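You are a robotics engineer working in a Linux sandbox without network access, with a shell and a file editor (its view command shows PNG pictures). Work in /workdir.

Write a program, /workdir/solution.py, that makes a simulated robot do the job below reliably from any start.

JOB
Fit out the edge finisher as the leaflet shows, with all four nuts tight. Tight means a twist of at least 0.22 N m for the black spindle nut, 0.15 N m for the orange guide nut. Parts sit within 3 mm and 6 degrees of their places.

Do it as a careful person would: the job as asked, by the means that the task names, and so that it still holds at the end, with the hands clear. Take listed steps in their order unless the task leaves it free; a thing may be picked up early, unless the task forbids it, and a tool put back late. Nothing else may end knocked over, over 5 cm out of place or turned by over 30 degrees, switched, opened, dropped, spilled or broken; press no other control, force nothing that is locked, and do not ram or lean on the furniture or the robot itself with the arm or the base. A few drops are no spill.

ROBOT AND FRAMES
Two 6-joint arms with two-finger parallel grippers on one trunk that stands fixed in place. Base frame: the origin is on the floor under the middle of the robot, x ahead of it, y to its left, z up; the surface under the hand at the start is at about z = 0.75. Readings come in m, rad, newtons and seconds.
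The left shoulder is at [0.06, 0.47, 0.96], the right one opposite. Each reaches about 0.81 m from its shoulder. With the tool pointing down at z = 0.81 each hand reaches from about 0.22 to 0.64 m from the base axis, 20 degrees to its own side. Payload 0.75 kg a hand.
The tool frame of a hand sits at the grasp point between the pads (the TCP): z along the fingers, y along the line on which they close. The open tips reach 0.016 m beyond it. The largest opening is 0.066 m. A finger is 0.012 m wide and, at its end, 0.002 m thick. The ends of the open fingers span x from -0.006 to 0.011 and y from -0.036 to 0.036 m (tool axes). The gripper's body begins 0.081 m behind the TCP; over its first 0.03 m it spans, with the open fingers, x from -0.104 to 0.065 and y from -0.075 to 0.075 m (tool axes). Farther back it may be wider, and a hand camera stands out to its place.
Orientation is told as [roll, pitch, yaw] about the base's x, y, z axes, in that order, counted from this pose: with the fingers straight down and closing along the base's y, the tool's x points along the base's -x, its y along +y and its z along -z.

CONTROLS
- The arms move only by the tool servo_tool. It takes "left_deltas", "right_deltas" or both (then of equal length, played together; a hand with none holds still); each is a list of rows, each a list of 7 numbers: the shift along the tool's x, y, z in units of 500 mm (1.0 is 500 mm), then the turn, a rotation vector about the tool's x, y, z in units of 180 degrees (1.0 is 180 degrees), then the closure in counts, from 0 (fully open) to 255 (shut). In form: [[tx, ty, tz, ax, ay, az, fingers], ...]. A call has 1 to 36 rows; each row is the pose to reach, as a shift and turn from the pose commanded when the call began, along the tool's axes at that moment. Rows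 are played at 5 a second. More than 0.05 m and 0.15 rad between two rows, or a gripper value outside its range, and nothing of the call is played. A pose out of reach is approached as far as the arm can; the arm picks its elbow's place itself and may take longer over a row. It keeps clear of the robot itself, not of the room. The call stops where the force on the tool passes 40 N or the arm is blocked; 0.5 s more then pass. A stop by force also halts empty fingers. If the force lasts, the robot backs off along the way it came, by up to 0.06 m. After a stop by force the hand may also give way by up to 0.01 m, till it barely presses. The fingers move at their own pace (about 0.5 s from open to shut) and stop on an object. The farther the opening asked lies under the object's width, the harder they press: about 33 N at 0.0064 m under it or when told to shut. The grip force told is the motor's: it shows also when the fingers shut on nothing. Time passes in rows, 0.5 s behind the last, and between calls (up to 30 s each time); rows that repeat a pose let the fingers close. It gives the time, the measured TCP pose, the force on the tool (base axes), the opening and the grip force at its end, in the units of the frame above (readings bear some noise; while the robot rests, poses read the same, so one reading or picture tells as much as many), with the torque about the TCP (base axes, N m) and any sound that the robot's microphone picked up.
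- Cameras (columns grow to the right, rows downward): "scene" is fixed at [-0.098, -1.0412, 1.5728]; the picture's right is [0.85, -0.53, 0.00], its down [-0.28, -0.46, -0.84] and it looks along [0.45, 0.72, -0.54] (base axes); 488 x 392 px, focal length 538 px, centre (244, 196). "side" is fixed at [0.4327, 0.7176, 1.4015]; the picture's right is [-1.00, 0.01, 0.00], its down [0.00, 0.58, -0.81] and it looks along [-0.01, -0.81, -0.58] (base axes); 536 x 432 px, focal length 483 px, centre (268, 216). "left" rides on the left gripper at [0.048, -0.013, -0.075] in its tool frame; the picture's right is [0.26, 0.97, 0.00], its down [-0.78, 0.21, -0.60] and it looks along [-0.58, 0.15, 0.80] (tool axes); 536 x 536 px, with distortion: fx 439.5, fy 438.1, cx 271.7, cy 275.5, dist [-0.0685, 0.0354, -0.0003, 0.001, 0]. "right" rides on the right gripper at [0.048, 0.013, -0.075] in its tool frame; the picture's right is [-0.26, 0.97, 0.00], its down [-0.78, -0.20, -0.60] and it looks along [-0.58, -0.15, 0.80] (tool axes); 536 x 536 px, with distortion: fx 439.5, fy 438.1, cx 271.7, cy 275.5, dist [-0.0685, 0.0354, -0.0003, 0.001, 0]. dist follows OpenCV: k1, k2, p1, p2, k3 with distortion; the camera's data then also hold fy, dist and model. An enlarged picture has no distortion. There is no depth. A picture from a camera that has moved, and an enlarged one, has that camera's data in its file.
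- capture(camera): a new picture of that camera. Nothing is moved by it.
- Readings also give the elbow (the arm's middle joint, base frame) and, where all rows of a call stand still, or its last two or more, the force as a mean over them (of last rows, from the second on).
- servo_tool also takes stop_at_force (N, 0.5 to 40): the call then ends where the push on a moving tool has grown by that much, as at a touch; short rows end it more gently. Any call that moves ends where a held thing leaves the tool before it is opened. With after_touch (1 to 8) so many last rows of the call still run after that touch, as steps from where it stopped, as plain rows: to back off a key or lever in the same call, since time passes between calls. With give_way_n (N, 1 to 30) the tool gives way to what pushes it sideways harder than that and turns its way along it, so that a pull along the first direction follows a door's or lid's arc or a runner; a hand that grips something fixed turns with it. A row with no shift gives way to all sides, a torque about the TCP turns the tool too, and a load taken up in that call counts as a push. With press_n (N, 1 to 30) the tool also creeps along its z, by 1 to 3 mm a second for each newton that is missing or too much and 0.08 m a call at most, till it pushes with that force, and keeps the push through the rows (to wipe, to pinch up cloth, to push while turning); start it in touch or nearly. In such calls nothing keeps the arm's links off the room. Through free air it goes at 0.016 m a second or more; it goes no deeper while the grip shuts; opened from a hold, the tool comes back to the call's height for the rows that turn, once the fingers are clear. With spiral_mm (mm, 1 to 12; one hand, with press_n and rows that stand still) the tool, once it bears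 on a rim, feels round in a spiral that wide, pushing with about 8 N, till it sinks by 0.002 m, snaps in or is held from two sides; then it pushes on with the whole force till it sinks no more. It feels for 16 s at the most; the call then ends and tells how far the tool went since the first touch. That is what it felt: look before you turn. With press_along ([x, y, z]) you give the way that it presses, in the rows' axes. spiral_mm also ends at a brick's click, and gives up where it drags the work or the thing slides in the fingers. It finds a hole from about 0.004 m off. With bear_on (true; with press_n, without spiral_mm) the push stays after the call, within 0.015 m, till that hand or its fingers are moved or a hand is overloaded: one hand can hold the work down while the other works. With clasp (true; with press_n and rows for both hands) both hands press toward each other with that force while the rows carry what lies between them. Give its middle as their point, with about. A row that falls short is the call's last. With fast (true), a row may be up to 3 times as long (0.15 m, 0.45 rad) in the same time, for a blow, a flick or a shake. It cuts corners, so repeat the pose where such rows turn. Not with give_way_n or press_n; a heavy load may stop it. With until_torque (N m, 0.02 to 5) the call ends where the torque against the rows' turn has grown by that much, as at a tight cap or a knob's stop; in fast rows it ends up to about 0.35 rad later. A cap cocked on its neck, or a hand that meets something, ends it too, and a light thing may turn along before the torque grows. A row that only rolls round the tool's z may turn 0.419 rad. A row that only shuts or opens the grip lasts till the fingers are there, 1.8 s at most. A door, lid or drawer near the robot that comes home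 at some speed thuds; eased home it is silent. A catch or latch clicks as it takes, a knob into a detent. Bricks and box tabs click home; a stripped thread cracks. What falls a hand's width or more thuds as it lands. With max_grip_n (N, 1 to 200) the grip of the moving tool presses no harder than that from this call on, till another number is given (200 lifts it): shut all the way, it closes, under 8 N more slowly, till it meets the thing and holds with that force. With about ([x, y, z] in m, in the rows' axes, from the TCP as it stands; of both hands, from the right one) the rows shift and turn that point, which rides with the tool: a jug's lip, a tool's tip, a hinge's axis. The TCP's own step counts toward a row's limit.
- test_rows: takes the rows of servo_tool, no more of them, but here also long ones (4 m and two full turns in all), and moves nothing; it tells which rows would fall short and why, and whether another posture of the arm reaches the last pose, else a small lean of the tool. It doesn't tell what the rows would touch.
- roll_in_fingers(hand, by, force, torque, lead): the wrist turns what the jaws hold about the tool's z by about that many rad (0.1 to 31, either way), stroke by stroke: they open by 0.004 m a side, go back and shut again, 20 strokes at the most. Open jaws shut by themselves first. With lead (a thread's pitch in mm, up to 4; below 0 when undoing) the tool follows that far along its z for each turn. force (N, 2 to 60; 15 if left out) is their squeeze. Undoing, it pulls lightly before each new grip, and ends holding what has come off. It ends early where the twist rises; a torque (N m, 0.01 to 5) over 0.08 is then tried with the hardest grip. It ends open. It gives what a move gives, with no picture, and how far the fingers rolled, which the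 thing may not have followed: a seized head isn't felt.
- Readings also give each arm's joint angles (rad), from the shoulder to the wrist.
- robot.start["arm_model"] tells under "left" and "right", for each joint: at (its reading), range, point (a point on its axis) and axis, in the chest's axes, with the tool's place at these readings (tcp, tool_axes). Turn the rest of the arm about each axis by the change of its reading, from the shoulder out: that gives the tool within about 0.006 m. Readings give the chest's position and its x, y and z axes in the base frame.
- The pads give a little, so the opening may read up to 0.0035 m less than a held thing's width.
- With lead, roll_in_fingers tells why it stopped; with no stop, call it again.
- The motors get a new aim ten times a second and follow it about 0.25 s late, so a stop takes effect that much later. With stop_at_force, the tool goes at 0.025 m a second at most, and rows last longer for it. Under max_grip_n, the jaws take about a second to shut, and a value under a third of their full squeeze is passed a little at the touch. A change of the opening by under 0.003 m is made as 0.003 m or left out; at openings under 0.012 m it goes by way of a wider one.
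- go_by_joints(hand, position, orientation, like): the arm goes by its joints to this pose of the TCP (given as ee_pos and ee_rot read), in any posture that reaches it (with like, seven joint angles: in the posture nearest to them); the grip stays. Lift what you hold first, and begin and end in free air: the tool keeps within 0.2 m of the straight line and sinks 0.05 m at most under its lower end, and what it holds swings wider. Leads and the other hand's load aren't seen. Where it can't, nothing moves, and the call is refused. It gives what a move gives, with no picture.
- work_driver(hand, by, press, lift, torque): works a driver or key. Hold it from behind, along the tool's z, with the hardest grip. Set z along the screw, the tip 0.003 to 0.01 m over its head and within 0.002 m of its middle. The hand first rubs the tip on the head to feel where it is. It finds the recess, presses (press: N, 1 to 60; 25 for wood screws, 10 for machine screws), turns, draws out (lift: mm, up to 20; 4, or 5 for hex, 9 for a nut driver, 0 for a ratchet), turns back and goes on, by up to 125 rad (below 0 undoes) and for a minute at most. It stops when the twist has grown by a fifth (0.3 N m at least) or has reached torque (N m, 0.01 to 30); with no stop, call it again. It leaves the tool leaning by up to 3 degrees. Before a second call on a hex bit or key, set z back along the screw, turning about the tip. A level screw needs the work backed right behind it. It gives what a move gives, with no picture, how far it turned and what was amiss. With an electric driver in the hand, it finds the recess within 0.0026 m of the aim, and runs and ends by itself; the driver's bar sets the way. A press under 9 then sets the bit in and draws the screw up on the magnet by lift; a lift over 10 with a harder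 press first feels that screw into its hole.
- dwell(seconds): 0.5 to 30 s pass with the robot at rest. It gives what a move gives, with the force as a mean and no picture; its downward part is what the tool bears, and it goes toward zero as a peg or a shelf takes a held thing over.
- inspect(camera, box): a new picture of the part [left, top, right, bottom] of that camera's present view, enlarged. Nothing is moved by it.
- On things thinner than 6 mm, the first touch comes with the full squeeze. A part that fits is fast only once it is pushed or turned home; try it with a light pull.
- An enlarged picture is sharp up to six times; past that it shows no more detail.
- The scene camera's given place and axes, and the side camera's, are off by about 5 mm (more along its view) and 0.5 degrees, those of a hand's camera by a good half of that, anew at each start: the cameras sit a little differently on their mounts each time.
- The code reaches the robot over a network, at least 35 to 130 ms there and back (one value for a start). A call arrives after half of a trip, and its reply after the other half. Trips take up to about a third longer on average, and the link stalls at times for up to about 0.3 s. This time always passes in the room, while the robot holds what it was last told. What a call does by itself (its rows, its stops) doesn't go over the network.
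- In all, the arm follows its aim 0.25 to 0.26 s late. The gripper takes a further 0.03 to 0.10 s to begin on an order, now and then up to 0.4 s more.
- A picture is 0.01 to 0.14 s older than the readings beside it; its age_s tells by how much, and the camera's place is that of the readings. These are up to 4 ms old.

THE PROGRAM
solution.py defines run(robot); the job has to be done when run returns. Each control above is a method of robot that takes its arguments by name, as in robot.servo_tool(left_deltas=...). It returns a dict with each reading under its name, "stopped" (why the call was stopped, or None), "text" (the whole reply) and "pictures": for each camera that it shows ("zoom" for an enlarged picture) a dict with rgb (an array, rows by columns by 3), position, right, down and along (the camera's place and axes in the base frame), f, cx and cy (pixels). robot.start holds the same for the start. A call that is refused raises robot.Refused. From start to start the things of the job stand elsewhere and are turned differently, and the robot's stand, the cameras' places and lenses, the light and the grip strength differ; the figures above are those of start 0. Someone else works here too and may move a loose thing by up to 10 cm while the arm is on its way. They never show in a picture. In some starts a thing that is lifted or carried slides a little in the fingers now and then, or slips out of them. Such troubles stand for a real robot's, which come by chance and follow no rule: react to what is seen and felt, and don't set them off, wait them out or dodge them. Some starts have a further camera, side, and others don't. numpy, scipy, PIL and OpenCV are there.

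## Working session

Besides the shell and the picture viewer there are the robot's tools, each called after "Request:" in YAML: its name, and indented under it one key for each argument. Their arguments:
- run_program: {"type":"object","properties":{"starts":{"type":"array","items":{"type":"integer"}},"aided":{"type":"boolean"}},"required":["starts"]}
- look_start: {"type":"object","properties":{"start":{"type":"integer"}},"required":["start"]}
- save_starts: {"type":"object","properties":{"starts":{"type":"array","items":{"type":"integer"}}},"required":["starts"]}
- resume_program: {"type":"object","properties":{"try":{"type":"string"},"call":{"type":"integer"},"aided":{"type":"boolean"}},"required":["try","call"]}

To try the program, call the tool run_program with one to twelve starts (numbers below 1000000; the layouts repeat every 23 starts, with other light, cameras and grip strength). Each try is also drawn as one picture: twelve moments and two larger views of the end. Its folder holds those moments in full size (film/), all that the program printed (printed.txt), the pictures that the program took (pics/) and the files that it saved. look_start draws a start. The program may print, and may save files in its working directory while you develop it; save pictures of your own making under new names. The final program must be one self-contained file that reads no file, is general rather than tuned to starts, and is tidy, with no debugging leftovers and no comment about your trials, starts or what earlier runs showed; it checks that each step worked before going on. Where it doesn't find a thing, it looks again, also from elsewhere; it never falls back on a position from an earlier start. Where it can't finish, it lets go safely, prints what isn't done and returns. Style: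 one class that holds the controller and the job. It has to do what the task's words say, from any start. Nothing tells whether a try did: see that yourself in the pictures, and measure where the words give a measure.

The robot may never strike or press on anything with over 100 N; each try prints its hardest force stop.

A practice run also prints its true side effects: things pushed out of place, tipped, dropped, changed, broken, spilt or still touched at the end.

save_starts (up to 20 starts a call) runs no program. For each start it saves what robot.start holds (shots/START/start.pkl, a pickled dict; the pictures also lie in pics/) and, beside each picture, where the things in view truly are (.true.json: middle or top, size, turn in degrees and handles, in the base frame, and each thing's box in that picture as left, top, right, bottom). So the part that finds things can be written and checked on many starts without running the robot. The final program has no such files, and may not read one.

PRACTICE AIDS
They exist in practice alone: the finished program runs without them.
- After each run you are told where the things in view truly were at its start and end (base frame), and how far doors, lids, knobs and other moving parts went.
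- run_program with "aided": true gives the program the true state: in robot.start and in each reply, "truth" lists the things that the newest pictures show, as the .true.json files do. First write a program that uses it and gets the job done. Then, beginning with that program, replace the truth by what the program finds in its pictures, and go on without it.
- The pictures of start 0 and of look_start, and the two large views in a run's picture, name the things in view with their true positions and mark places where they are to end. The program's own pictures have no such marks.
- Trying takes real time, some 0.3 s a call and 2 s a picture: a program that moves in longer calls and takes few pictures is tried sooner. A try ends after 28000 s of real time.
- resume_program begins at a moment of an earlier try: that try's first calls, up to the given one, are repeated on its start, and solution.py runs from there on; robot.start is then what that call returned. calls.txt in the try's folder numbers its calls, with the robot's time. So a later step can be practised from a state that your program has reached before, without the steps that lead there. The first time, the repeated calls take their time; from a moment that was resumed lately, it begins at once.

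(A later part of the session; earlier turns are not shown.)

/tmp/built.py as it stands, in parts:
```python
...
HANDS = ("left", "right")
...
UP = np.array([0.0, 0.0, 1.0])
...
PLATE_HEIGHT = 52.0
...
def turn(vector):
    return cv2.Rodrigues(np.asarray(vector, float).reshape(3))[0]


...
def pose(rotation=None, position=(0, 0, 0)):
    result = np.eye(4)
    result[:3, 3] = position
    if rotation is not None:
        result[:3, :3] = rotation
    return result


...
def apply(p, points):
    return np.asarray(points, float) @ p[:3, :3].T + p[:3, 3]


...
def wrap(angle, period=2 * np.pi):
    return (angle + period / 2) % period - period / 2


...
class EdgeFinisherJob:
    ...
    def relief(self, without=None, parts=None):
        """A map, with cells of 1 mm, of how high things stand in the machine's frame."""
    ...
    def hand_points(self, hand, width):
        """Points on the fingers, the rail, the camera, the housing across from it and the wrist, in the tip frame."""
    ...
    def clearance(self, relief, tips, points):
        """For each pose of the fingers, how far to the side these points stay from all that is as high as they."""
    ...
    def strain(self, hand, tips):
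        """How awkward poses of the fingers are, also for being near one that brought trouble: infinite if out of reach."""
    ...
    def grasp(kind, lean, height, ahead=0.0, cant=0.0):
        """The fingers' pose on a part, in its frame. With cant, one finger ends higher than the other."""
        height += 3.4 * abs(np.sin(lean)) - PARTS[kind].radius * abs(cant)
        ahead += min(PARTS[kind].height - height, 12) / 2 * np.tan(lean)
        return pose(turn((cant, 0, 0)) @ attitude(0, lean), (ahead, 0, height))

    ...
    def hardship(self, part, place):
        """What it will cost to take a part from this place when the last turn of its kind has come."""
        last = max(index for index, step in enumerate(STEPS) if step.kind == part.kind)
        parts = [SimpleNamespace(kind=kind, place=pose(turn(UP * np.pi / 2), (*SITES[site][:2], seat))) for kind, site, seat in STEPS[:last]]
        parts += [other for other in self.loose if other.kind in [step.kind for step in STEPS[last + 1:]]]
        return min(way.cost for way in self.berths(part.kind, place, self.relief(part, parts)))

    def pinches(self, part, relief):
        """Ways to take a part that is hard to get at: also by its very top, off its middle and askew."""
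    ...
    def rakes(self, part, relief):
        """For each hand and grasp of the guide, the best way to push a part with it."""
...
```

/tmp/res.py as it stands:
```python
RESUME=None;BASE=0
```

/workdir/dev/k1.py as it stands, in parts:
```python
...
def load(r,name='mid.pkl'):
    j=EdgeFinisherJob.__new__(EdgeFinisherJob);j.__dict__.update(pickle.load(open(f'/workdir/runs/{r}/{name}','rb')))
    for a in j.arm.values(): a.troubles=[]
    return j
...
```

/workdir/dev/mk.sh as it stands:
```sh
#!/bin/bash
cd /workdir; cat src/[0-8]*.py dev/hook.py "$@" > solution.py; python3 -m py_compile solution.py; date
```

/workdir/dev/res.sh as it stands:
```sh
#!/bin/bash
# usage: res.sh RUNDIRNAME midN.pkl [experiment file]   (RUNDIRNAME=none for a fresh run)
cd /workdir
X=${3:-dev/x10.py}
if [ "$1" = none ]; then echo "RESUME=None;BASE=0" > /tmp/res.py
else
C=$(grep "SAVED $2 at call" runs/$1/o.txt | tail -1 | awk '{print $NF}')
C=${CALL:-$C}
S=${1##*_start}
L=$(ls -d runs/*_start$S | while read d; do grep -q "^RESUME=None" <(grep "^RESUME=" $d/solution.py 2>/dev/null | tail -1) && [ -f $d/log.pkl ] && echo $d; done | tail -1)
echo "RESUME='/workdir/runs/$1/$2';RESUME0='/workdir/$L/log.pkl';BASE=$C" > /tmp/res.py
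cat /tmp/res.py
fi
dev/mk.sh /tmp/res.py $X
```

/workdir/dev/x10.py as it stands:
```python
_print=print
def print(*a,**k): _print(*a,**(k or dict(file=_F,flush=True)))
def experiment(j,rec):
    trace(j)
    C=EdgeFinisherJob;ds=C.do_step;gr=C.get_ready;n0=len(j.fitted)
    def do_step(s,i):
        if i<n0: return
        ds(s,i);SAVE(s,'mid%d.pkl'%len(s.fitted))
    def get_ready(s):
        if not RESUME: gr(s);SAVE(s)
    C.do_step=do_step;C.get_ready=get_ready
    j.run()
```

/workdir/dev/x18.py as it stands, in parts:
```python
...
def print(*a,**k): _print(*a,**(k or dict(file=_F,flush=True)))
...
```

```bash
cd /workdir; cat src/50_hands.py
```

```text
    # -------------------------------------------------------------------------------------- handling

    def measure(self, hand, kind, guess, *searches):
        """Fit a part, at about this pose in the world, in a close picture. Tells its pose and how well it fits.

        A search is a spread, a reach and a depth; the wider ones are made only where the first do not fit well.
        """
        shape = PARTS[kind]
        view = self.look(hand, None if kind == "guide" else apply(guess, UP * 0.7 * shape.height),
                         1.2 * shape.radius + 0.3 * shape.height + 6)
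        held = self.arm[hand].held
        squashed = (self.opening(hand) + 0.7) / (2 * shape.radius) if held and held.kind == kind and kind in SQUEEZE else 1.0
        best = None
        for search in searches:
            fit = self.fit_part(view, kind, inverse(view.camera) @ guess, *search, squashed=squashed)
            if best is None or fit.share > best.share + 0.08:
                best = fit
            if best.share > (0.78 if kind == "guide" else 0.62):
                break
        return view.camera @ best.pose, best.share

    def lookout(self, hand, part, grasp):
        """Go to where the hand's camera has a part's top in view, if possible straight above this grasp."""
        arm, picture = self.arm[hand], self.robot.start["pictures"][hand]
        width = OPEN * (1 - arm.closure / 255)
        view = SimpleNamespace(picture=picture, rgb=picture["rgb"], hand=hand)
        view.blocked = self.finger_mask(view, width)
        near = self.machine @ part.place @ grasp
        top = summit(part.kind, self.machine @ part.place)
        ahead = heading(top - arm.shoulder)
        above = [shifted(near, UP * (top[2] + rise - near[2, 3])) for rise in (15, 30, 50, 80)]
        aside = [self.viewpoint(hand, top, ahead + swing, lean, top[2] + rise)
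                 for rise in (50, 100, 160) for lean in (0, 0.25, 0.5) for swing in np.arange(-2.1, 2.2, 0.35)]
        best, relief = (-np.inf, None), self.relief()
        for tips, detour in ((above, 0), (aside, 0.15)):
            tips = np.array([self.within_reach(arm, tip, 3) for tip in tips])
            cost, room = self.rate(hand, width, tips, relief)
            for tip in tips[np.isfinite(cost) & (room > 4)]:
                camera = tip @ inverse(arm.tip)
                shows = self.showing(view, part, camera) * (2.5 if part.kind == "guide" else 1)
                score = min(shows, 0.7) - np.linalg.norm(camera[:3, 3] - top) / 1500 - detour
                best = max(best, (score, tip), key=lambda pair: pair[0])
            if best[0] > 0.45:
                break
        if best[1] is None:
            raise Setback(f"the {part.kind} cannot be looked at")
        self.travel(hand, best[1])

    def locate(self, hand, part, grasp, width):
        """Look closely at a loose part, which may lie on something low, and correct its place. Tells by how much."""
        self.ask_opening(hand, width)
        self.lookout(hand, part, grasp)
        found, share = self.measure(hand, part.kind, self.machine @ part.place,
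                                    (self.doubt(part.kind, 4), 7), (self.doubt(part.kind, 4, 2, 0.06), 7, 2))
        if share < 0.42:
            raise Setback(f"the {part.kind} is no longer where it was")
        before, found = part.place, inverse(self.machine) @ found
        part.place = levelled(found, max(found[2, 3], before[2, 3]) if found[2, 2] < 0.9995 else before[2, 3])
        return np.linalg.norm(difference(before, part.place) * (1, 1, 1, 15, 15, 15))

    def lower_round(self, hand, part, grasp):
        """Bring the open fingers down round a part."""
        tip = self.machine @ part.place @ grasp
        above = shifted(tip, UP * max(summit(part.kind, self.machine @ part.place)[2] - tip[2, 3] + 8, 13))
        self.travel(hand, above)
        self.settle(hand, above, level=1.2, height=3, angle=0.015)
        self.move(hand, [shifted(tip, UP * 2)], 5)
        error = self.settle(hand, tip, level=0.8, height=1.2, angle=0.05)
        if np.abs(error).max() > 3.5:
            raise Setback(f"the fingers do not get down round the {part.kind}")

    def rise(self, hand, by):
        self.move(hand, [shifted(self.tip_pose(hand), UP * by)], 8)

    def grips(self, hand, kind):
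        return (-9 if kind in SQUEEZE else -5) < self.opening(hand) - 2 * PARTS[kind].radius < 2.5

    def grip(self, hand, part, grasp):
        self.lower_round(hand, part, grasp)
        self.set_opening(hand, 0, max_grip_n=SQUEEZE.get(part.kind, FULL_GRIP))
        if not self.grips(hand, part.kind):
            self.set_opening(hand, 2 * (PARTS[part.kind].radius + SLACK))
            raise Setback(f"the fingers missed the {part.kind}")
        self.arm[hand].held = SimpleNamespace(kind=part.kind, pose=inverse(self.tip_pose(hand)) @ self.machine @ part.place)

    def pick_up(self, hand, part, grasp):
        self.grip(hand, part, grasp)
        self.loose = [other for other in self.loose if other is not part]
        self.rise(hand, 25)
        self.see_hold(hand)

    def see_hold(self, hand):
        """Make sure that the hand still has its part, and see how that sits in the fingers. Tells whether it shows."""
        held = self.arm[hand].held
        if not self.grips(hand, held.kind):
            raise Setback(f"the {held.kind} slipped out of the fingers")
        spin, flat_sided = self.doubt(held.kind, 1)[5], held.kind == "guide"
        searches = [([reach] * 3 + [0.002 if flat_sided else tilt, tilt, spin], reach, reach - 1)
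                    for reach, tilt in ((3, 0.02), (8, 0.03), (14, 0.03), (8, 0.12))]
        found, share = self.measure(hand, held.kind, self.tip_pose(hand) @ held.pose, *searches)
        if share > 0.45:
            held.pose = inverse(self.tip_pose(hand)) @ found
        return share > 0.45

    def check_hold(self, hand, grasp):
        held = self.arm[hand].held
        if not self.see_hold(hand) or (grasp @ held.pose)[2, 2] < np.cos(0.25):
            raise Setback(f"the {held.kind} does not sit well in the fingers")

    def held_place(self, hand):
        return inverse(self.machine) @ self.tip_pose(hand) @ self.arm[hand].held.pose

    def let_go(self, hand, width):
        """Ease off any push and open the fingers. Tells the part as it stands then."""
        arm, push = self.arm[hand], -self.overtravel(hand)[2]
        if push > 2:
            self.play(hand, [shifted(arm.aim, UP * push)] * 2)
        part = SimpleNamespace(kind=arm.held.kind, place=self.held_place(hand))
        self.set_opening(hand, width)
        arm.held = None
        return part

    def set_down(self, way):
        """Put the held part on the table."""
        hand, held = way.hand, self.arm[way.hand].held
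        goal = self.machine @ way.place
        self.travel(hand, shifted(goal, UP * 20) @ inverse(held.pose))
        self.see_hold(hand)
        foot = inverse(held.pose)[:3, 3] * (1, 1, 0)
        self.settle(hand, shifted(goal, UP * 8) @ inverse(held.pose), apply(held.pose, foot), level=2, height=2)
        self.sink(hand, apply(goal, foot) - UP, apply(held.pose, foot))
        part = self.let_go(hand, way.width)
        part.place = levelled(part.place, PARTS[part.kind].radius * toppled(part.place) - PLATE_HEIGHT)
        self.loose.append(part)
        self.rise(hand, summit(part.kind, self.machine @ part.place)[2] - self.tip_pose(hand)[2, 3] + 15)

    def put_aside(self, hand, shunned=()):
        """Set the held part down on a free spot of the table."""
        held = self.arm[hand].held
        ways = [way for ways in self.stops(held.kind, self.relief(), [(inverse(held.pose), 0)], (0, 5, 12), shunned)
                for way in ways if way.hand == hand]
        if not any(np.isfinite(way.cost) for way in ways):
            raise Setback(f"there is no room to set the {held.kind} down")
        self.set_down(min(ways, key=lambda way: way.cost))

    def fetch(self, kind, goals, grasps=None):
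        """Take a part in a grasp that suits one of these goals, by way of the table if need be. Tells the plan for it."""
        for _ in range(6):
            plan = self.plan(kind, goals, grasps)
            plan.part.place = plan.source.place
            if self.locate(plan.source.hand, plan.part, plan.source.grasp, plan.source.width) > 3:
                continue
            self.pick_up(plan.source.hand, plan.part, plan.source.grasp)
            if plan.final:
                return plan
            self.set_down(plan.goal)
        raise Setback(f"the {kind} cannot be taken in the right grasp")

    def pinch(self, part, way, hindered=()):
        """Lift a part from where it is hard to get at, or hinders others."""
        part.place = way.place
        if self.locate(way.hand, part, way.grasp, way.width) < 3:
            self.pick_up(way.hand, part, way.grasp)
            self.put_aside(way.hand, hindered)

    def drag(self, part, way):
        """Put a corner of the shut fingers in a part's hole and pull the part along the table."""
        hand, grasp, part.place = way.hand, inverse(way.place) @ way.tip, way.place
        if self.locate(hand, part, grasp, 0) > 3:
            return
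        tip = self.machine @ part.place @ grasp
        corner = self.lowest_corner(tip)
        self.travel(hand, shifted(tip, UP * 20))
        self.settle(hand, shifted(tip, UP * 7), corner, level=0.7)
        tip = shifted(tip, UP * (self.sink(hand, apply(tip, corner) - 3 * UP, corner, 6, 6.3) - 8))
        self.follow(hand, [tip, shifted(tip, self.machine[:3, :3] @ way.shift)], pace=5, free=False)
        self.rise(hand, 25)
        self.survey()

    def rake(self, part, ways):
        """Take the guide by one end and push a part along the table with the other, a short way at a time."""
        plan = self.fetch("guide", ways, self.rake_grasps())
        way, hand, held = plan.goal, plan.goal.hand, self.arm[plan.goal.hand].held
        rod, length = way.tip @ inverse(plan.source.grasp), np.linalg.norm(way.shift)
        ahead, aside = way.shift / length, np.cross(UP, way.shift / length)

        def behind_part(shift):
            moved = (part.place - way.place)[:3, 3]
            return self.machine @ shifted(rod, moved - aside * np.clip(moved @ aside, -2, 2) + shift) @ inverse(held.pose)

        self.travel(hand, behind_part(UP * 45))
        for stroke in range(int(length / 30) + 4):
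            self.see_hold(hand)
            found, share = self.measure(hand, part.kind, self.machine @ part.place, (self.doubt(part.kind, 4), 7), (self.doubt(part.kind, 8), 16))
            if share > 0.42:
                part.place = levelled(inverse(self.machine) @ found, part.place[2, 3])
            left = length - (part.place - way.place)[:3, 3] @ ahead
            if left < 6:
                break
            end = apply(held.pose, (GUIDE_HALF_LENGTH, 0, 6))
            if not stroke:
                self.settle(hand, behind_part(UP * 45), end, level=1.2, height=3)
            self.settle(hand, behind_part(0), end, level=1, height=1)
            self.move(hand, [behind_part(ahead * (STAND_OFF + min(left, 30)))], 4)
            part.place = shifted(part.place, ahead * min(left, 30))
            self.move(hand, [behind_part(0)], 8)
        self.rise(hand, 60)
        self.set_down(plan.source)
        self.survey()

    def sight_machine(self, hand):
        """The machine's pose as it shows from where the hand is now."""
        view = self.look(hand)
        fit = self.fit_edges(view, self.machine_edges, inverse(view.camera) @ self.machine, [0.5] * 3 + [0.001] * 3, 9)
        return view.camera @ fit.pose if fit.share > 0.5 and fit.support > 30 else self.machine

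    def enter(self, way, step):
        """Lower the held part a little way onto its post or into its socket. Tells a point on the axis of that."""
        hand, held = way.hand, self.arm[way.hand].held
        top = SITES[step.site][3]
        self.travel(hand, self.machine @ levelled(way.place, top + 13) @ inverse(held.pose))
        for miss in ((0, 0), (0, 0), (1.5, 0), (-1.5, 0), (0, 1.5), (0, -1.5)):
            self.settle(hand, self.machine @ levelled(way.place, top + 8) @ inverse(held.pose), held.pose[:3, 3], level=1, height=2)
            self.check_hold(hand, way.grasp)
            mouth = self.sight_machine(hand) @ levelled(way.place, top) @ pose(None, (*miss, 0))
            self.settle(hand, shifted(mouth, UP * 3) @ inverse(held.pose), held.pose[:3, 3], level=0.45, height=1.2)
            depth, enough = (4.5, 1.8) if step.kind in PITCH else (7, 4)
            self.sink(hand, mouth[:3, 3] - UP * depth, held.pose[:3, 3], 10, depth + 0.3)
            if self.see_hold(hand):
                offset = difference(mouth, self.tip_pose(hand) @ held.pose)
                if offset[2] < -enough and np.linalg.norm(offset[:2]) < 2.4 and np.linalg.norm(offset[3:5]) < 0.12:
                    return mouth[:3, 3]
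            self.rise(hand, 8)
        raise Setback(f"the {step.kind} does not go on the {step.site}")

    def bring_home(self, way, step, axis):
        """Take the held part, which has entered its site, the rest of the way, and let it go there."""
        hand = way.hand
        if step.kind in PITCH:
            self.start_thread(hand)
        else:
            self.slide_down(hand, np.r_[axis[:2], apply(self.machine, way.place[:3, 3])[2] + 1])
        height = self.let_go(hand, way.width).place[2, 3]
        place = levelled(way.place, height if step.kind in PITCH else step.seat)
        self.fitted.append(SimpleNamespace(kind=step.kind, way=way, place=place))
        self.rise(hand, PARTS[step.kind].height - way.grasp[2, 3] + 12)

    def slide_down(self, hand, goal):
        """Lower the held part along what guides it. Where it catches, ease off and sway it; a round part slides the last bit alone."""
        held = self.arm[hand].held
        point, near = held.pose[:3, 3], 2.5 if held.kind == "guide" else 12
        way = goal - apply(self.tip_pose(hand), point)
        tip = shifted(self.tip_pose(hand), way)
        if way[2] < -12:
            self.follow(hand, [shifted(tip, 9 * UP)], pace=6, free=False)
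        for sway in (2.5, 3.5, 4.5, 0):
            left = self.sink(hand, goal, point, 5)
            if left < near or not sway:
                break
            self.follow(hand, [shifted(tip, sway * np.sin(0.8 * k) * along(0.2 * k) + UP * max(left + 4 - 0.3 * k, 0))
                               for k in range(33)], free=False)

    def gauge(self, hand, part, travel=0.0, least=0.42):
        """How far above its place, by about this much at most, a part on the machine stands; None if it does not show."""
        for lift in np.arange(0, travel + 1, 15):
            found, share = self.measure(hand, part.kind, self.machine @ shifted(part.place, UP * lift),
                                        (self.doubt(part.kind, 1, 3, 0.005), 3, 4), (self.doubt(part.kind, 2, 8, 0.01), 8, 10))
            offset = (inverse(self.machine) @ found - part.place)[:3, 3]
            if share > least and np.linalg.norm(offset[:2]) < 3.5:
                return offset[2]
        return None

    # ------------------------------------------------------------------------------------------ nuts

    def round_nut(self, place, grasp, yaws, lead=0.0):
        """The poses of the fingers as they go round a nut's axis, sinking by lead for each turn."""
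        return np.array([self.machine @ pose(turn(UP * yaw), place[:3, 3] + UP * lead * (yaw - yaws[0]) / (2 * np.pi)) @ grasp
                         for yaw in yaws])

    def start_thread(self, hand):
        """Give the held nut its first turn, with a light push."""
        held, place = self.arm[hand].held, self.held_place(hand)
        tips = self.round_nut(shifted(place, -2 * UP), inverse(held.pose), heading(place[:, 0]) - np.arange(0.1, 2.4, 0.1))
        count = np.r_[np.isfinite(self.rate(hand, 2 * (PARTS[held.kind].radius + SLACK), tips, self.relief())[0]), False].argmin()
        if count:
            self.follow(hand, tips[:count], free=False, until_torque=0.2)

    def nut_yaw(self, way):
        """How far the fingers have gone round the nut."""
        middle = way.yaws.mean()
        return middle + wrap(heading((inverse(self.machine) @ self.tip_pose(way.hand) @ inverse(way.grasp))[:, 0]) - middle)

    def regrip(self, way, nut, seat):
        """Open the fingers and take them back round the nut. Tells how far above its seat that still is."""
        hand = way.hand
        self.set_opening(hand, 2 * PARTS[nut.kind].radius + 12)
        back = self.round_nut(nut.place, way.grasp, np.r_[way.yaws[way.yaws > self.nut_yaw(way)][::-1], way.yaws[0]])
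        self.move(hand, back, 40)
        self.settle(hand, back[-1], level=0.8, height=1.6, angle=0.03)
        above = self.gauge(hand, nut)
        if above is None:
            raise Setback(f"the {nut.kind} does not show on its thread")
        height = nut.place[2, 3] + above
        nut.place[2, 3] = max(nut.place[2, 3] + 0.7 * above, seat)
        return height - seat

    def grip_nut(self, hand, nut, force):
        self.set_opening(hand, 0, max_grip_n=force)
        if not self.grips(hand, nut.kind):
            raise Setback(f"the fingers missed the {nut.kind}")

    def stroke(self, way, nut, yaws):
        """Turn the gripped nut through these yaws. Tells how far the fingers have crept off it sideways."""
        tips = self.round_nut(nut.place, way.grasp, yaws, PITCH[nut.kind])
        self.follow(way.hand, tips[1:], free=False)
        nut.place[2, 3] -= PITCH[nut.kind] * (yaws[0] - yaws[-1]) / (2 * np.pi)
        return abs(difference(tips[-1], self.tip_pose(way.hand))[0])

    def pull(self, way, nut, step):
        """Turn the gripped nut by steps until the fingers slip round it. Tells whether the twist has shown it tight."""
        yaw, tight = way.yaws[0], 0
        while yaw - step > way.yaws[-1] and tight < 3:
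            crept = self.stroke(way, nut, [yaw, yaw - step])
            twist = -np.dot(self.reading[way.hand + "_torque"], self.read_tool(way.hand)[:3, 2])
            tight += twist > TIGHT[nut.kind] + WRIST_FRICTION
            yaw, step = yaw - step, 0.12 if twist > 2.5 * WRIST_FRICTION else step
            if crept > 4.5:
                break
        return tight > 0

    def tighten(self, step):
        """Run the nut down with a light grip, then pull it with the full one, which slips before a thread can strip."""
        nut, pitch = self.fitted[-1], PITCH[step.kind]
        way = self.plan_strokes(nut, step.seat)
        first, last = way.yaws[[0, -1]]
        self.ask_opening(way.hand, 2 * PARTS[nut.kind].radius + 12)
        self.lower_round(way.hand, SimpleNamespace(kind=nut.kind, place=pose(turn(UP * first), nut.place[:3, 3])), way.grasp)
        tight = 0
        for _ in range(int(2 * np.pi * (nut.place[2, 3] - step.seat + 3) / pitch / (first - last)) + 12):
            gap = self.regrip(way, nut, step.seat)
            if gap > 1.5:
                self.grip_nut(way.hand, nut, 12)
                self.stroke(way, nut, way.yaws[way.yaws > first - 2 * np.pi * (gap - 1) / pitch])
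            else:
                self.grip_nut(way.hand, nut, FULL_GRIP)
                tight += self.pull(way, nut, 0.12 if tight else 0.25)
                nut.place[2, 3] = max(nut.place[2, 3], step.seat)
            if tight == 3:
                self.set_opening(way.hand, 2 * PARTS[nut.kind].radius + 12)
                return self.rise(way.hand, 30)
        raise Setback(f"the {step.kind} on the {step.site} does not get tight")
```

View /workdir/runs/062_start88/film.png

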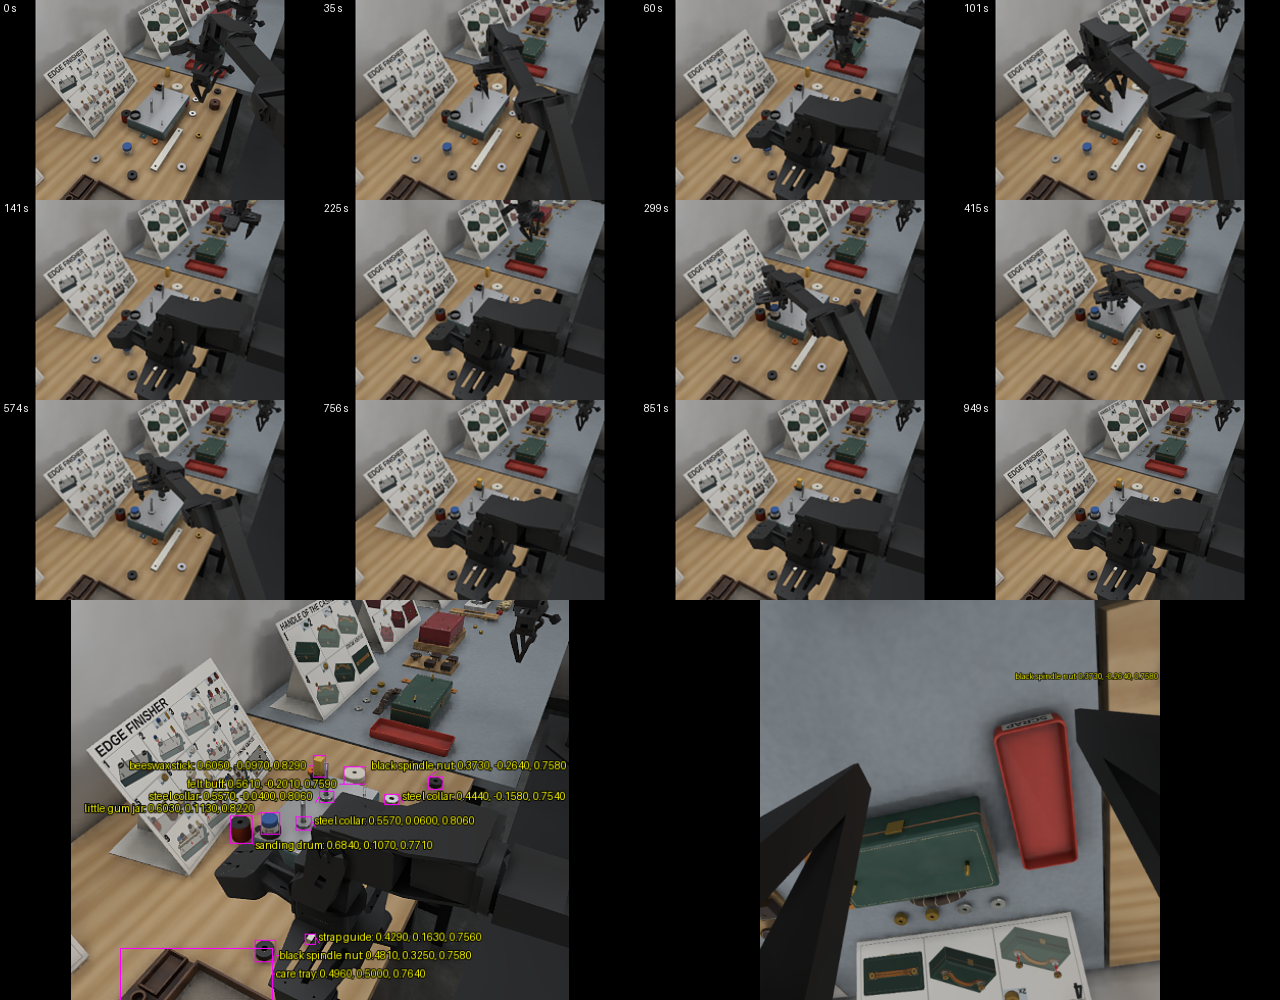

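```bash
cd /workdir; cat src/40_room.py; cat dev/k1.py; cat dev/sw2.py | head -60
```

```text
    # ---------------------------------------------------------------------------- room for the hands

    def footprint(self, place, size):
        """The map's cells under a round thing of this radius, or under a box of these half sizes."""
        cells = lattice([np.linalg.norm(size) + 1] * 2, 1.0) + np.rint(place[:2, 3])
        offsets = (cells - place[:2, 3]) @ place[:2, :2]
        inside = (np.abs(offsets) <= size).all(1) if np.ndim(size) else np.linalg.norm(offsets, axis=1) <= size
        return self.cells(cells[inside])

    @staticmethod
    def cells(points):
        index = np.clip(np.rint(points[..., :2]) + MAP, 0, np.multiply(MAP, 2)).astype(int)
        return index[..., 0], index[..., 1]

    def relief(self, without=None, parts=None):
        """A map, with cells of 1 mm, of how high things stand in the machine's frame."""
        things = [(pose(), BODY, 0)] + [(pose(None, (x, y, 0)), size, top) for x, y, *size, top in FITTINGS.values()]
        things += [(pose(None, (x, y, 0)), (size, size) if site == "square socket" else size, top)
                   for site, (x, y, size, top) in SITES.items() if site != "studs"]
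        for part in self.fitted + self.loose if parts is None else parts:
            if part is not without:
                radius, height = PARTS[part.kind][:2]
                place, size = part.place, {"wax": (radius, radius), "guide": (GUIDE_HALF_LENGTH, radius)}.get(part.kind, radius)
                top = summit(part.kind, place)
                if toppled(place):
                    place, size = pose(turn(UP * heading(place[:, 2])), top), (height / 2, radius)
                things.append((place, size, top[2]))
        heights = self.clutter.copy()
        for place, size, top in things:
            cells = self.footprint(place, size)
            heights[cells] = np.maximum(heights[cells], top)
        return heights

    def hand_points(self, hand, width):
        """Points on the fingers, the rail, the camera, the housing across from it and the wrist, in the tip frame."""
        points = []
        for side in (1, -1):
            for rise in (0, 3, 7, 12, 17, 22, 27, 32, 37, 42, 47, 52, 58, 64, 72, 80):
                corners = self.finger_corners(width, side, min(rise, 66)) - UP * max(rise - 66, 0)
                points += [corners, (corners + np.roll(corners, 1, 0)) / 2]
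        points += [lattice((26, 78, 0), 13) + (-2, 0, -89), lattice((39, 78, 0), 13) + (-6, 0, -125),
                   lattice((10, 10, 10), 10) + (46, -13 * self.arm[hand].side, -96),
                   lattice((26, 26, 0), 13) + (-88, 0, -110), lattice((0, 26, 13), 13) + (-120, 0, -140),
                   lattice((45, 45, 0), 15) + (-4, 0, -165), lattice((45, 45, 0), 15) + (-4, 0, -215)]
        return np.vstack(points)

    def clearance(self, relief, tips, points):
        """For each pose of the fingers, how far to the side these points stay from all that is as high as they."""
        relative = (inverse(self.machine) @ tips).astype("f4")
        spots = points.astype("f4") @ relative[:, :3, :3].transpose(0, 2, 1) + relative[:, None, :3, 3]
        caution = np.maximum(-0.04 * points[:, 2], 0)
        rows, columns = self.cells(spots)
        top, left = max(rows.min() - 25, 0), max(columns.min() - 25, 0)
        patch = relief[top:rows.max() + 25, left:columns.max() + 25]
        levels = np.unique(patch)
        room = [cv2.distanceTransform((patch < level).astype("u1"), cv2.DIST_L2, 5) for level in [*levels, np.inf]]
        above = np.searchsorted(levels, spots[..., 2] - caution)
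        return np.minimum(np.array(room)[above, rows - top, columns - left] - caution, 20).min(1)

    def posture(self, hand, tips):
        """For poses of the fingers: the arm's stretch, the upper arm's slope and the wrist's swivel, bend and roll."""
        wrist = self.stretch(self.arm[hand], tips)
        level, distance = np.linalg.norm(wrist[..., :2], axis=-1), np.linalg.norm(wrist, axis=-1)
        slope, elbow = np.arctan2(wrist[..., 2], level), np.arccos(np.minimum(distance / ARM_LENGTH, 1))
        forearm = wrist * (1, 1, 0) * (np.cos(slope - elbow) / level)[..., None] + np.sin(slope - elbow)[..., None] * UP
        x, y, z = (tips[..., :3, axis] for axis in range(3))
        side, hinge = np.cross(UP, forearm), np.cross(forearm, z)
        return (distance, slope + elbow, np.arctan2(dot(z, side), dot(hinge, side)),
                np.arccos(np.clip(dot(z, forearm), -1, 1)), np.arctan2(-dot(hinge, x), dot(hinge, y)))

    def strain(self, hand, tips):
        """How awkward poses of the fingers are, also for being near one that brought trouble: infinite if out of reach."""
        distance, slope, swivel, bend, roll = self.posture(hand, tips)
        cost = (roll / 1.7) ** 2 + (swivel / 1.1) ** 4
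        possible = (distance > 180) & (np.abs(roll) < 2.5) & (np.abs(swivel) < 1.5)
        for room, ample, worst in ((REACH - 2 - distance, 28, 3), (self.room_to_trunk(tips) - 1, 30, 6),
                                   (slope - UPPER_ARM_SLOPE, 0.06, 4), (bend - WRIST_BEND, 0.27, 3.2)):
            cost, possible = cost + worst * np.maximum(1 - room / ample, 0) ** 2, possible & (room > 0)
        for trouble in self.arm[hand].troubles:
            cost = cost + 3 * np.exp(-(((tips - trouble) / (0.6, 0.6, 0.6, 60)) ** 2).sum((-2, -1)))
        return np.where(possible, cost, np.inf)

    def bearing(self, hand, tip):
        """The way the hand faces, counted on past a half turn as the arm's joints do."""
        *_, swivel, bend, roll = self.posture(hand, tip)
        return heading(self.stretch(self.arm[hand], tip)) + roll - swivel * np.cos(bend)

    def travel(self, hand, goal, exactly=True):
        """Go up, across and down to a pose, as high as the things on the way ask for; unless exactly, stay that high."""
        arm = self.arm[hand]
        for other in HANDS:
            if other != hand and not self.arm[other].parked:
                self.park(other)
        start = self.tip_pose(hand)
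        if np.linalg.norm((goal - start)[:2, 3]) < 10 and np.linalg.norm(difference(start, goal)[3:]) < 0.08:
            return self.move(hand, [goal], 15)
        swing = self.bearing(hand, goal) - self.bearing(hand, start)
        unswung = pose(turn(-UP * swing) @ goal[:3, :3], goal[:3, 3])
        step = difference(start, unswung)
        count = int(max(np.linalg.norm((goal - start)[:2, 3]) / 30, (abs(swing) + np.linalg.norm(step[3:])) / 0.11)) + 2
        path = [between(start, unswung, share) for share in np.linspace(0, 1, count)]
        path = [pose(turn(UP * swing * k / (count - 1)) @ tip[:3, :3], tip[:3, 3]) for k, tip in enumerate(path)]

        points = self.hand_points(hand, OPEN)
        if arm.held:
            rims = [arc(centre, radius, z, 0, 2 * np.pi, 8)[0] for centre, radius, *ends in self.cylinders(arm.held.kind, pose()) for z in ends]
            points = np.vstack([points, apply(arm.held.pose, np.vstack(rims))])
        floor = np.maximum(cv2.dilate(self.relief(), np.ones((37, 37), "u1")), 0) + 14
        heights = []
        for tip in path:
            for _ in range(3):
                spots = apply(inverse(self.machine) @ self.within_reach(arm, tip), points)
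                tip = shifted(tip, UP * max((floor[self.cells(spots)] - spots[:, 2]).max(), 0))
            heights.append(tip[2, 3])
        apart = np.abs(np.subtract.outer(*[np.arange(count)] * 2))
        heights = (np.array(heights) - 20 * np.maximum(apart - 1, 0)).max(1)
        path = [shifted(tip, UP * (height - tip[2, 3])) for tip, height in zip(path, heights)]

        legs = [(path[:1], 20)] if heights[0] > start[2, 3] + 5 else []
        legs += [(path[1:], 40)] + ([([goal], 15)] if exactly and heights[-1] > goal[2, 3] + 1 else [])
        for tips, pace in legs:
            self.move(hand, tips, pace)

    def move(self, hand, tips, pace):
        """A move through free air."""
        stopped = self.follow(hand, tips, pace)
        if stopped or np.linalg.norm((self.tip_pose(hand) - self.within_reach(self.arm[hand], tips[-1]))[:3, 3]) > 35:
            raise Setback(f"the {hand} arm did not get where it was sent ({stopped or 'blocked'})")

    def park(self, hand):
        arm = self.arm[hand]
        home = pose(attitude(0, 0), arm.shoulder + (220, 0, 60))
        if self.tip_pose(hand)[2, 3] > LOOKOUT_HEIGHT - 60 or self.machine is None:
            self.follow(hand, [home])
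        else:
            arm.parked = True
            self.travel(hand, home)
        arm.parked = True
from off import *
CASES={8:('043_start8','orange nut',(112,-93)),13:('047_start13','collar',(105,-44)),15:('047_start15','spacer',(102,-40)),16:('047_start16','collar',(101,-15)),18:('047_start18','collar',(104,-57)),21:('047_start21','spacer',(109,-8)),19:('047_start19','drum',(109,95))}
def load(r,name='mid.pkl'):
    j=EdgeFinisherJob.__new__(EdgeFinisherJob);j.__dict__.update(pickle.load(open(f'/workdir/runs/{r}/{name}','rb')))
    for a in j.arm.values(): a.troubles=[]
    return j
def case(n):
    r,kind,w=CASES[n];j=load(r)
    return j,min([q for q in j.loose if q.kind==kind],key=lambda q:np.linalg.norm(q.place[:2,3]-w))
def draw(j,tag=''):
    im=cv2.applyColorMap(np.clip(30*np.sqrt(j.relief()+PLATE_HEIGHT),0,255).astype('u1')[::-1,::-1],cv2.COLORMAP_JET)[120:700]
    im=cv2.resize(im,None,fx=.52,fy=.52,interpolation=cv2.INTER_AREA);cv2.putText(im,tag,(5,20),0,.6,(255,255,255),2);return im
if __name__=='__main__':
    ims=[]
    for n in CASES:
        j,p=case(n);ims.append(draw(j,'%d %s'%(n,j.machine[:2,3].round())))
        print(n,p.kind,p.place[:2,3].round(),'yaw %.2f'%heading(j.machine[:,0]),[(q.kind,q.place[:2,3].round().tolist()) for q in j.loose if q is not p and q.place[0,3]>60],[(q.place[:2,3].round(),round(heading(q.place[:,0]),2)) for q in j.loose if q.kind=='guide'])
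    while len(ims)%3: ims.append(0*ims[0])
    cv2.imwrite('/workdir/v/a.png',np.vstack([np.hstack(ims[i:i+3]) for i in range(0,len(ims),3)]))
from sw import *
def make2(seed):
    r=np.random.default_rng(seed);L=seed%23;j=load(RUNS[L])
    if RUNS[L].startswith('047'): j.clutter[j.clutter==6-PLATE_HEIGHT]=-PLATE_HEIGHT
    kind=list(PARTS)[(seed//3)%10];idx=[s.kind for s in STEPS].index(kind);j.fitted=[]
    for k,site,seat in STEPS[:idx]:
        p=min([p for p in j.loose if p.kind==k],key=lambda p:p.place[0,3]);j.loose=[q for q in j.loose if q is not p]
        j.fitted.append(SimpleNamespace(kind=k,place=pose(turn(UP*np.pi/2),(*SITES[site][:2],seat))))
    p=[p for p in j.loose if p.kind==kind][0]
    free=cv2.distanceTransform((j.relief(p)==-PLATE_HEIGHT).astype('u1'),cv2.DIST_L2,5)
    if kind=='guide': return None
    for _ in range(5000):
        pl=pose(p.place[:3,:3],(r.uniform(90,260),r.uniform(-330,330),-PLATE_HEIGHT))
        w=apply(j.machine,pl[:3,3]);d=min(np.linalg.norm(w+UP*15-a.shoulder) for a in j.arm.values())
        if min(free[j.cells(c)]-rad for c,rad,*_ in j.cylinders(kind,pl))>8 and 715<d<790 and abs(pl[1,3])>140:
            p.place=pl;return j,p,idx,d,w
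def two(seed):
    m=make2(seed)
    if not m: return None
    j,p,idx,d,w=m;h=j.hardship(p,p.place)
    if h<EASY+2: return seed,'easy'
    t=time.time();r=j.plan_rescue(p);c=np.inf;x=''
    if r: c=min(x.cost for x in r.args[1]) if r.func.__name__=='rake' else r.args[1].cost
    name=(r.func.__name__+('' if r.args[0] is p else '-nb') if r else 'hard' if np.isfinite(h) else 'NONE')
    if name=='rake' and idx>12: name='RAKE-late'
    if name=='pinch':
        way=r.args[1];rel=j.relief(p)
        ws=[v.cost for spot in j.free_spots(p.kind,rel) for v in j.berths(p.kind,spot,rel,gaps=(0,5,12),grasps=[(way.grasp,0)]) if v.hand==way.hand]
        x='lean %.2f aside %.1f'%(np.arctan2(way.grasp[0,2],-way.grasp[2,2]),min(ws))
    return seed,name,'L%d'%(seed%23),p.kind,p.place[:2,3].round().tolist(),w[:2].round().tolist(),'d %.0f h %.1f c %.1f t %.0f'%(d,h,c,time.time()-t),x
if __name__=='__main__':
    import multiprocessing as mp,collections
    seeds=range(int(sys.argv[1])) if len(sys.argv)==2 else list(map(int,sys.argv[1:]))
    R=[r for r in mp.Pool(2).imap_unordered(two,seeds) if r]
    print(collections.Counter(r[1] for r in R))
    for r in sorted(R,key=lambda r:r[1:2]+r[3:4]):
        if r[1] not in ('easy','drag'): print(*r)
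```

```bash
cd /workdir; dev/res.sh none x >/dev/null; cd dev; cat off.py; cat > c88.py <<'E'
from k1 import *
j=load('062_start88','mid.pkl');j2=load('062_start88','mid1.pkl')
for jj in (j,j2):
    p=[q for q in jj.loose if q.kind=='drum'][0]
    print(p.place[:3,3].round(1),apply(jj.machine,p.place[:3,3]).round(),[ (q.kind,q.place[:2,3].round().tolist()) for q in jj.loose if q.place[0,3]>60])
p=[q for q in j2.loose if q.kind=='drum'][0]
j2.fitted=[]
rel=j2.relief(p)
print('hardship',j2.hardship(p,p.place))
w=min(j2.pinches(p,rel),key=lambda w:w.cost);print('pinch',w.cost)
print('rakes',[w.cost for w in j2.rakes(p,rel)])
im=cv2.applyColorMap(np.clip(20*np.sqrt(j2.relief()+PLATE_HEIGHT),0,255).astype('u1')[::-1,::-1],cv2.COLORMAP_JET)
cv2.imwrite('/workdir/v/a.png',im)
print(np.unique(j2.clutter))
print([j2.clutter[380+x,480+93] for x in range(150,300,10)])
E
python3 c88.py
```

```text
import sys,pickle,glob,types,numpy as np,cv2,time,json
sys.path.insert(0,'/workdir/dev')
from mont import mont
np.set_printoptions(linewidth=200,suppress=True,precision=2)
_src=''.join(open(f).read() for f in sorted(glob.glob('/workdir/src/[0-8]*.py')))
open('/tmp/built.py','w').write(_src)
exec(compile(_src,'/tmp/built.py','exec'))
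def job(start):
    return EdgeFinisherJob(SimpleNamespace(start=start,Refused=Exception))
def shot(s): return pickle.load(open(f'/workdir/shots/{s}/start.pkl','rb'))
def rdir(r): return glob.glob(f'/workdir/runs/{r:03d}_*')[0] if isinstance(r,int) else f'/workdir/runs/{r}'
def runlog(r): return pickle.load(open(rdir(r)+'/log.pkl','rb'))
def runstate(r): return pickle.load(open(rdir(r)+'/state.pkl','rb'))
def overlay(j,view,rel,edges,scale=1):
    pts,tan,pol=edges(inverse(rel)[:3,3]);seen,px,n=j.project_edges(view,rel,pts,tan);ok=j.in_sight(view,seen,px)
    im=cv2.resize(view.rgb.astype('u1'),None,fx=scale,fy=scale,interpolation=cv2.INTER_CUBIC)
    for p in px[ok]: cv2.circle(im,tuple(((p+.5)*scale).astype(int).tolist()),1,(0,255,0),-1)
    return im
def at(j,L,i):
    while 'left_ee_pos' not in L[i][2]: i-=1
    j.reading=L[i][2]
NAMES={'steel collar':'collar','sanding drum':'drum','grooved burnisher':'burnisher','brass spacer':'spacer','felt buff':'felt','strap guide':'guide','beeswax stick':'wax','little gum jar':'jar','black spindle nut':'black nut','orange guide nut':'orange nut'}
def survey(name):
    d=f'/workdir/runs/{name}/';L=pickle.load(open(d+'log.pkl','rb'));j=job(L[0][2]);st=pickle.load(open(d+'state.pkl','rb'))
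    for h,a in st.pop('arm').items(): j.arm[h].__dict__.update(a.__dict__)
    j.__dict__.update(st)
    vs=[]
    for o in pickle.load(open(d+'views.pkl','rb')):
        v=j.make_view(o.hand,o.picture);v.hand,v.tool,v.angles,v.camera,v.blocked,v.tag=o.hand,o.tool,o.angles,o.camera,o.blocked,o.tag;vs.append(v)
    T=[(NAMES[t['name']],np.array(t['centre'])*1000,np.radians(t['yaw'])) for t in L[0][2]['truth'] if t['name'] in NAMES]
    return j,vs,T
[108.7  93.4 -52. ] [656. 106. 750.] [('collar', [90.0, 319.0]), ('orange nut', [115.0, -174.0]), ('drum', [109.0, 93.0]), ('wax', [109.0, -289.0])]
[139.6  96.5 -52. ] [687. 110. 750.] [('collar', [91.0, 319.0]), ('orange nut', [115.0, -174.0]), ('drum', [140.0, 96.0]), ('wax', [109.0, -289.0])]
hardship inf
pinch inf
rakes [inf, inf, inf, inf]
[-52.  -51.5 -46.  -17.  -12.   -2.    8.   18.   28.   38.   48.   58.   68.   78.   88.   98.  108.  118.  128.  138.  148.  158.  168.  178.  188.  198.  208.  218. ]
[np.float32(-52.0), np.float32(-52.0), np.float32(-52.0), np.float32(-52.0), np.float32(-17.0), np.float32(-17.0), np.float32(8.0), np.float32(28.0), np.float32(48.0), np.float32(68.0), np.float32(88.0), np.float32(108.0), np.float32(128.0), np.float32(148.0), np.float32(168.0)]
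```

View /workdir/v/a.png

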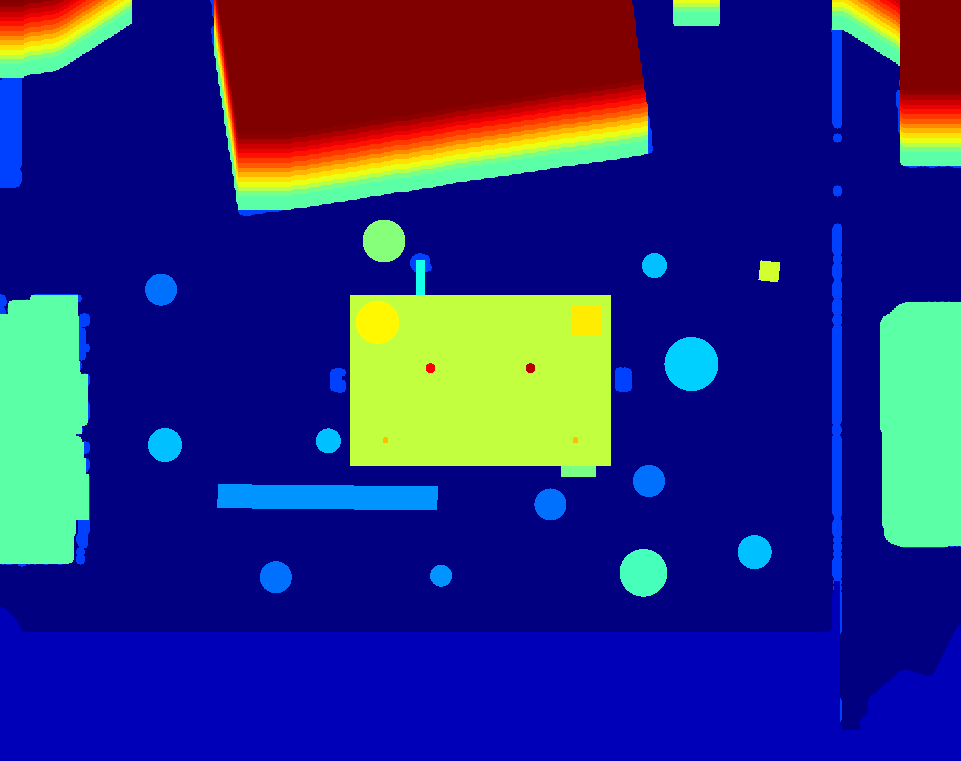

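```bash
cd /workdir; ls runs/062_start88/film; grep -n "leaflet\|def " src/35_survey.py | head -40; ls shots | head -30 | tr '\n' ' '
```

```text
00_0s.png
01_35s.png
02_60s.png
03_101s.png
04_141s.png
05_225s.png
06_299s.png
07_415s.png
08_574s.png
09_756s.png
10_851s.png
11_949s.png
4:    def survey(self):
21:    def overhead(self, view, image, height):
34:    def tints(self, view):
46:    def paint(self, pictures, tint, height):
55:    def stencil(size, yaw=0.0, mouth=-1.0):
64:    def likeness(self, painted, stencil, ground):
76:    def peaks(scores, count, apart):
82:    def standing(self, pictures, kind, ground, count):
93:    def lying(self, pictures, kind, ground, count):
104:    def showing(self, view, part, camera=None):
114:    def confirm(self, part, views):
128:    def doubt(kind, sideways, height=0.05, tilt=0.001):
132:    def judge(self, kind, candidates, views, least):
140:    def take_stock(self, views, thorough):
163:    def apart(self, part, other):
167:    def map_clutter(self, pictures):
0 1 10 11 2 3 4 5 6 7 8 9 
```

```bash
cd /workdir/dev; sed -n 163,215p ../src/35_survey.py; cat > c88.py <<'E'
from k1 import *
j=load('062_start88','mid1.pkl')
p=[q for q in j.loose if q.kind=='drum'][0]
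j.fitted=[]
rel=j.relief(p)
def best(rel,tag,fine=False):
    G=[(lean,h,a,c) for lean in np.arange(0.3,1.3,0.03) for h in (17,26,34,37) for a in (-9,-5,0,5,9) for c in np.arange(-.5,.51,.1)]
    gr=np.array([j.grasp('drum',*g) for g in G])
    out=[]
    for hand in HANDS:
        for yaw in np.arange(0,6.28,0.087):
            tips=j.machine@pose(turn(UP*yaw),p.place[:3,3])@gr
            s=j.strain(hand,tips);ok=np.isfinite(s)
            if ok.any():
                r=j.clearance(rel,tips[ok],j.hand_points(hand,2*(21.4+4)))
                for k in np.argsort(-r)[:2]: out.append((round(float(r[k]),1),round(float(s[ok][k]),1),hand,round(wrap(yaw),2),np.array(G)[ok][k].round(2).tolist()))
    out.sort(key=lambda o:-o[0]);print(tag)
    for o in out[:5]: print('  ',o)
best(rel,'all')
c=j.clutter.copy();j.clutter=c*0-52;best(j.relief(p),'no clutter')
r2=rel.copy();r2[:380+90]=-52;best(r2,'no machine')
E
python3 c88.py
```

```text
    def apart(self, part, other):
        return all(np.linalg.norm(a[0] - b[0]) > 0.7 * (a[1] + b[1])
                   for a in self.cylinders(part.kind, part.place) for b in self.cylinders(other.kind, other.place))

    def map_clutter(self, pictures):
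        """Whatever is not bare table is taken for a low thing, at the back for a leaning sheet, in front for the drop."""
        wood, _ = self.paint(pictures, WOOD, -PLATE_HEIGHT)
        bench, seen = self.paint(pictures, BENCH, -PLATE_HEIGHT)
        bare, shown = (cv2.warpAffine(mask.astype("u1"), np.float32([[2, 0, 0], [0, 2, 0]]), self.clutter.shape[::-1],
                                      flags=cv2.INTER_NEAREST) for mask in ((wood > 0.7) | (bench > 0.8 * seen), seen > 0))
        bare[self.footprint(pose(), np.add(BODY, 4))] = 1
        for part in self.loose:
            for centre, radius, *_ in self.cylinders(part.kind, part.place):
                bare[self.footprint(pose(None, (*centre, 0)), radius + 5)] = 1
        _, labels, sizes, _ = cv2.connectedComponentsWithStats(cv2.morphologyEx(bare, cv2.MORPH_CLOSE, disc(4)))
        covered = labels != 1 + sizes[1:, cv2.CC_STAT_AREA].argmax()
        large = cv2.morphologyEx(covered.astype("u1"), cv2.MORPH_OPEN, np.ones((45, 45), "u1"))
        depth = np.zeros(large.shape, "f4")
        for row in range(MAP[0] + 100, len(depth)):
            depth[row] = (depth[row - 1] + 1) * large[row]
        heights = np.maximum(np.where(large, 35, 6 * (covered & shown)), np.minimum(10 * np.ceil(0.21 * depth), 270))
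        heights[np.logical_and.accumulate(covered) & (np.arange(len(depth)) < MAP[0] - 200)[:, None]] = 0.5
        self.clutter = (heights - PLATE_HEIGHT).astype("f4")
all
   (17.9, 4.2, 'left', np.float64(-0.19), [0.57, 37.0, -5.0, -0.4])
   (16.1, 5.7, 'left', np.float64(-0.11), [0.51, 37.0, -5.0, -0.5])
   (15.7, 2.3, 'left', np.float64(-0.11), [0.54, 37.0, -5.0, -0.5])
   (14.7, 4.5, 'left', np.float64(-0.19), [0.54, 37.0, -9.0, -0.4])
   (12.3, 4.1, 'left', np.float64(-0.28), [0.57, 37.0, -9.0, -0.4])
no clutter
   (17.9, 4.2, 'left', np.float64(-0.19), [0.57, 37.0, -5.0, -0.4])
   (16.1, 5.7, 'left', np.float64(-0.11), [0.51, 37.0, -5.0, -0.5])
   (15.7, 2.3, 'left', np.float64(-0.11), [0.54, 37.0, -5.0, -0.5])
   (14.7, 4.5, 'left', np.float64(-0.19), [0.54, 37.0, -9.0, -0.4])
   (12.3, 4.1, 'left', np.float64(-0.28), [0.57, 37.0, -9.0, -0.4])
no machine
   (20.0, 2.6, 'left', np.float64(0.0), [0.93, 26.0, -5.0, -0.2])
   (20.0, 2.2, 'left', np.float64(0.0), [0.9, 37.0, -5.0, -0.0])
   (20.0, 4.2, 'left', np.float64(0.09), [0.9, 34.0, 9.0, -0.3])
   (20.0, 3.1, 'left', np.float64(0.09), [0.9, 34.0, -9.0, -0.1])
   (20.0, 4.6, 'left', np.float64(0.17), [0.87, 34.0, -9.0, -0.2])
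```

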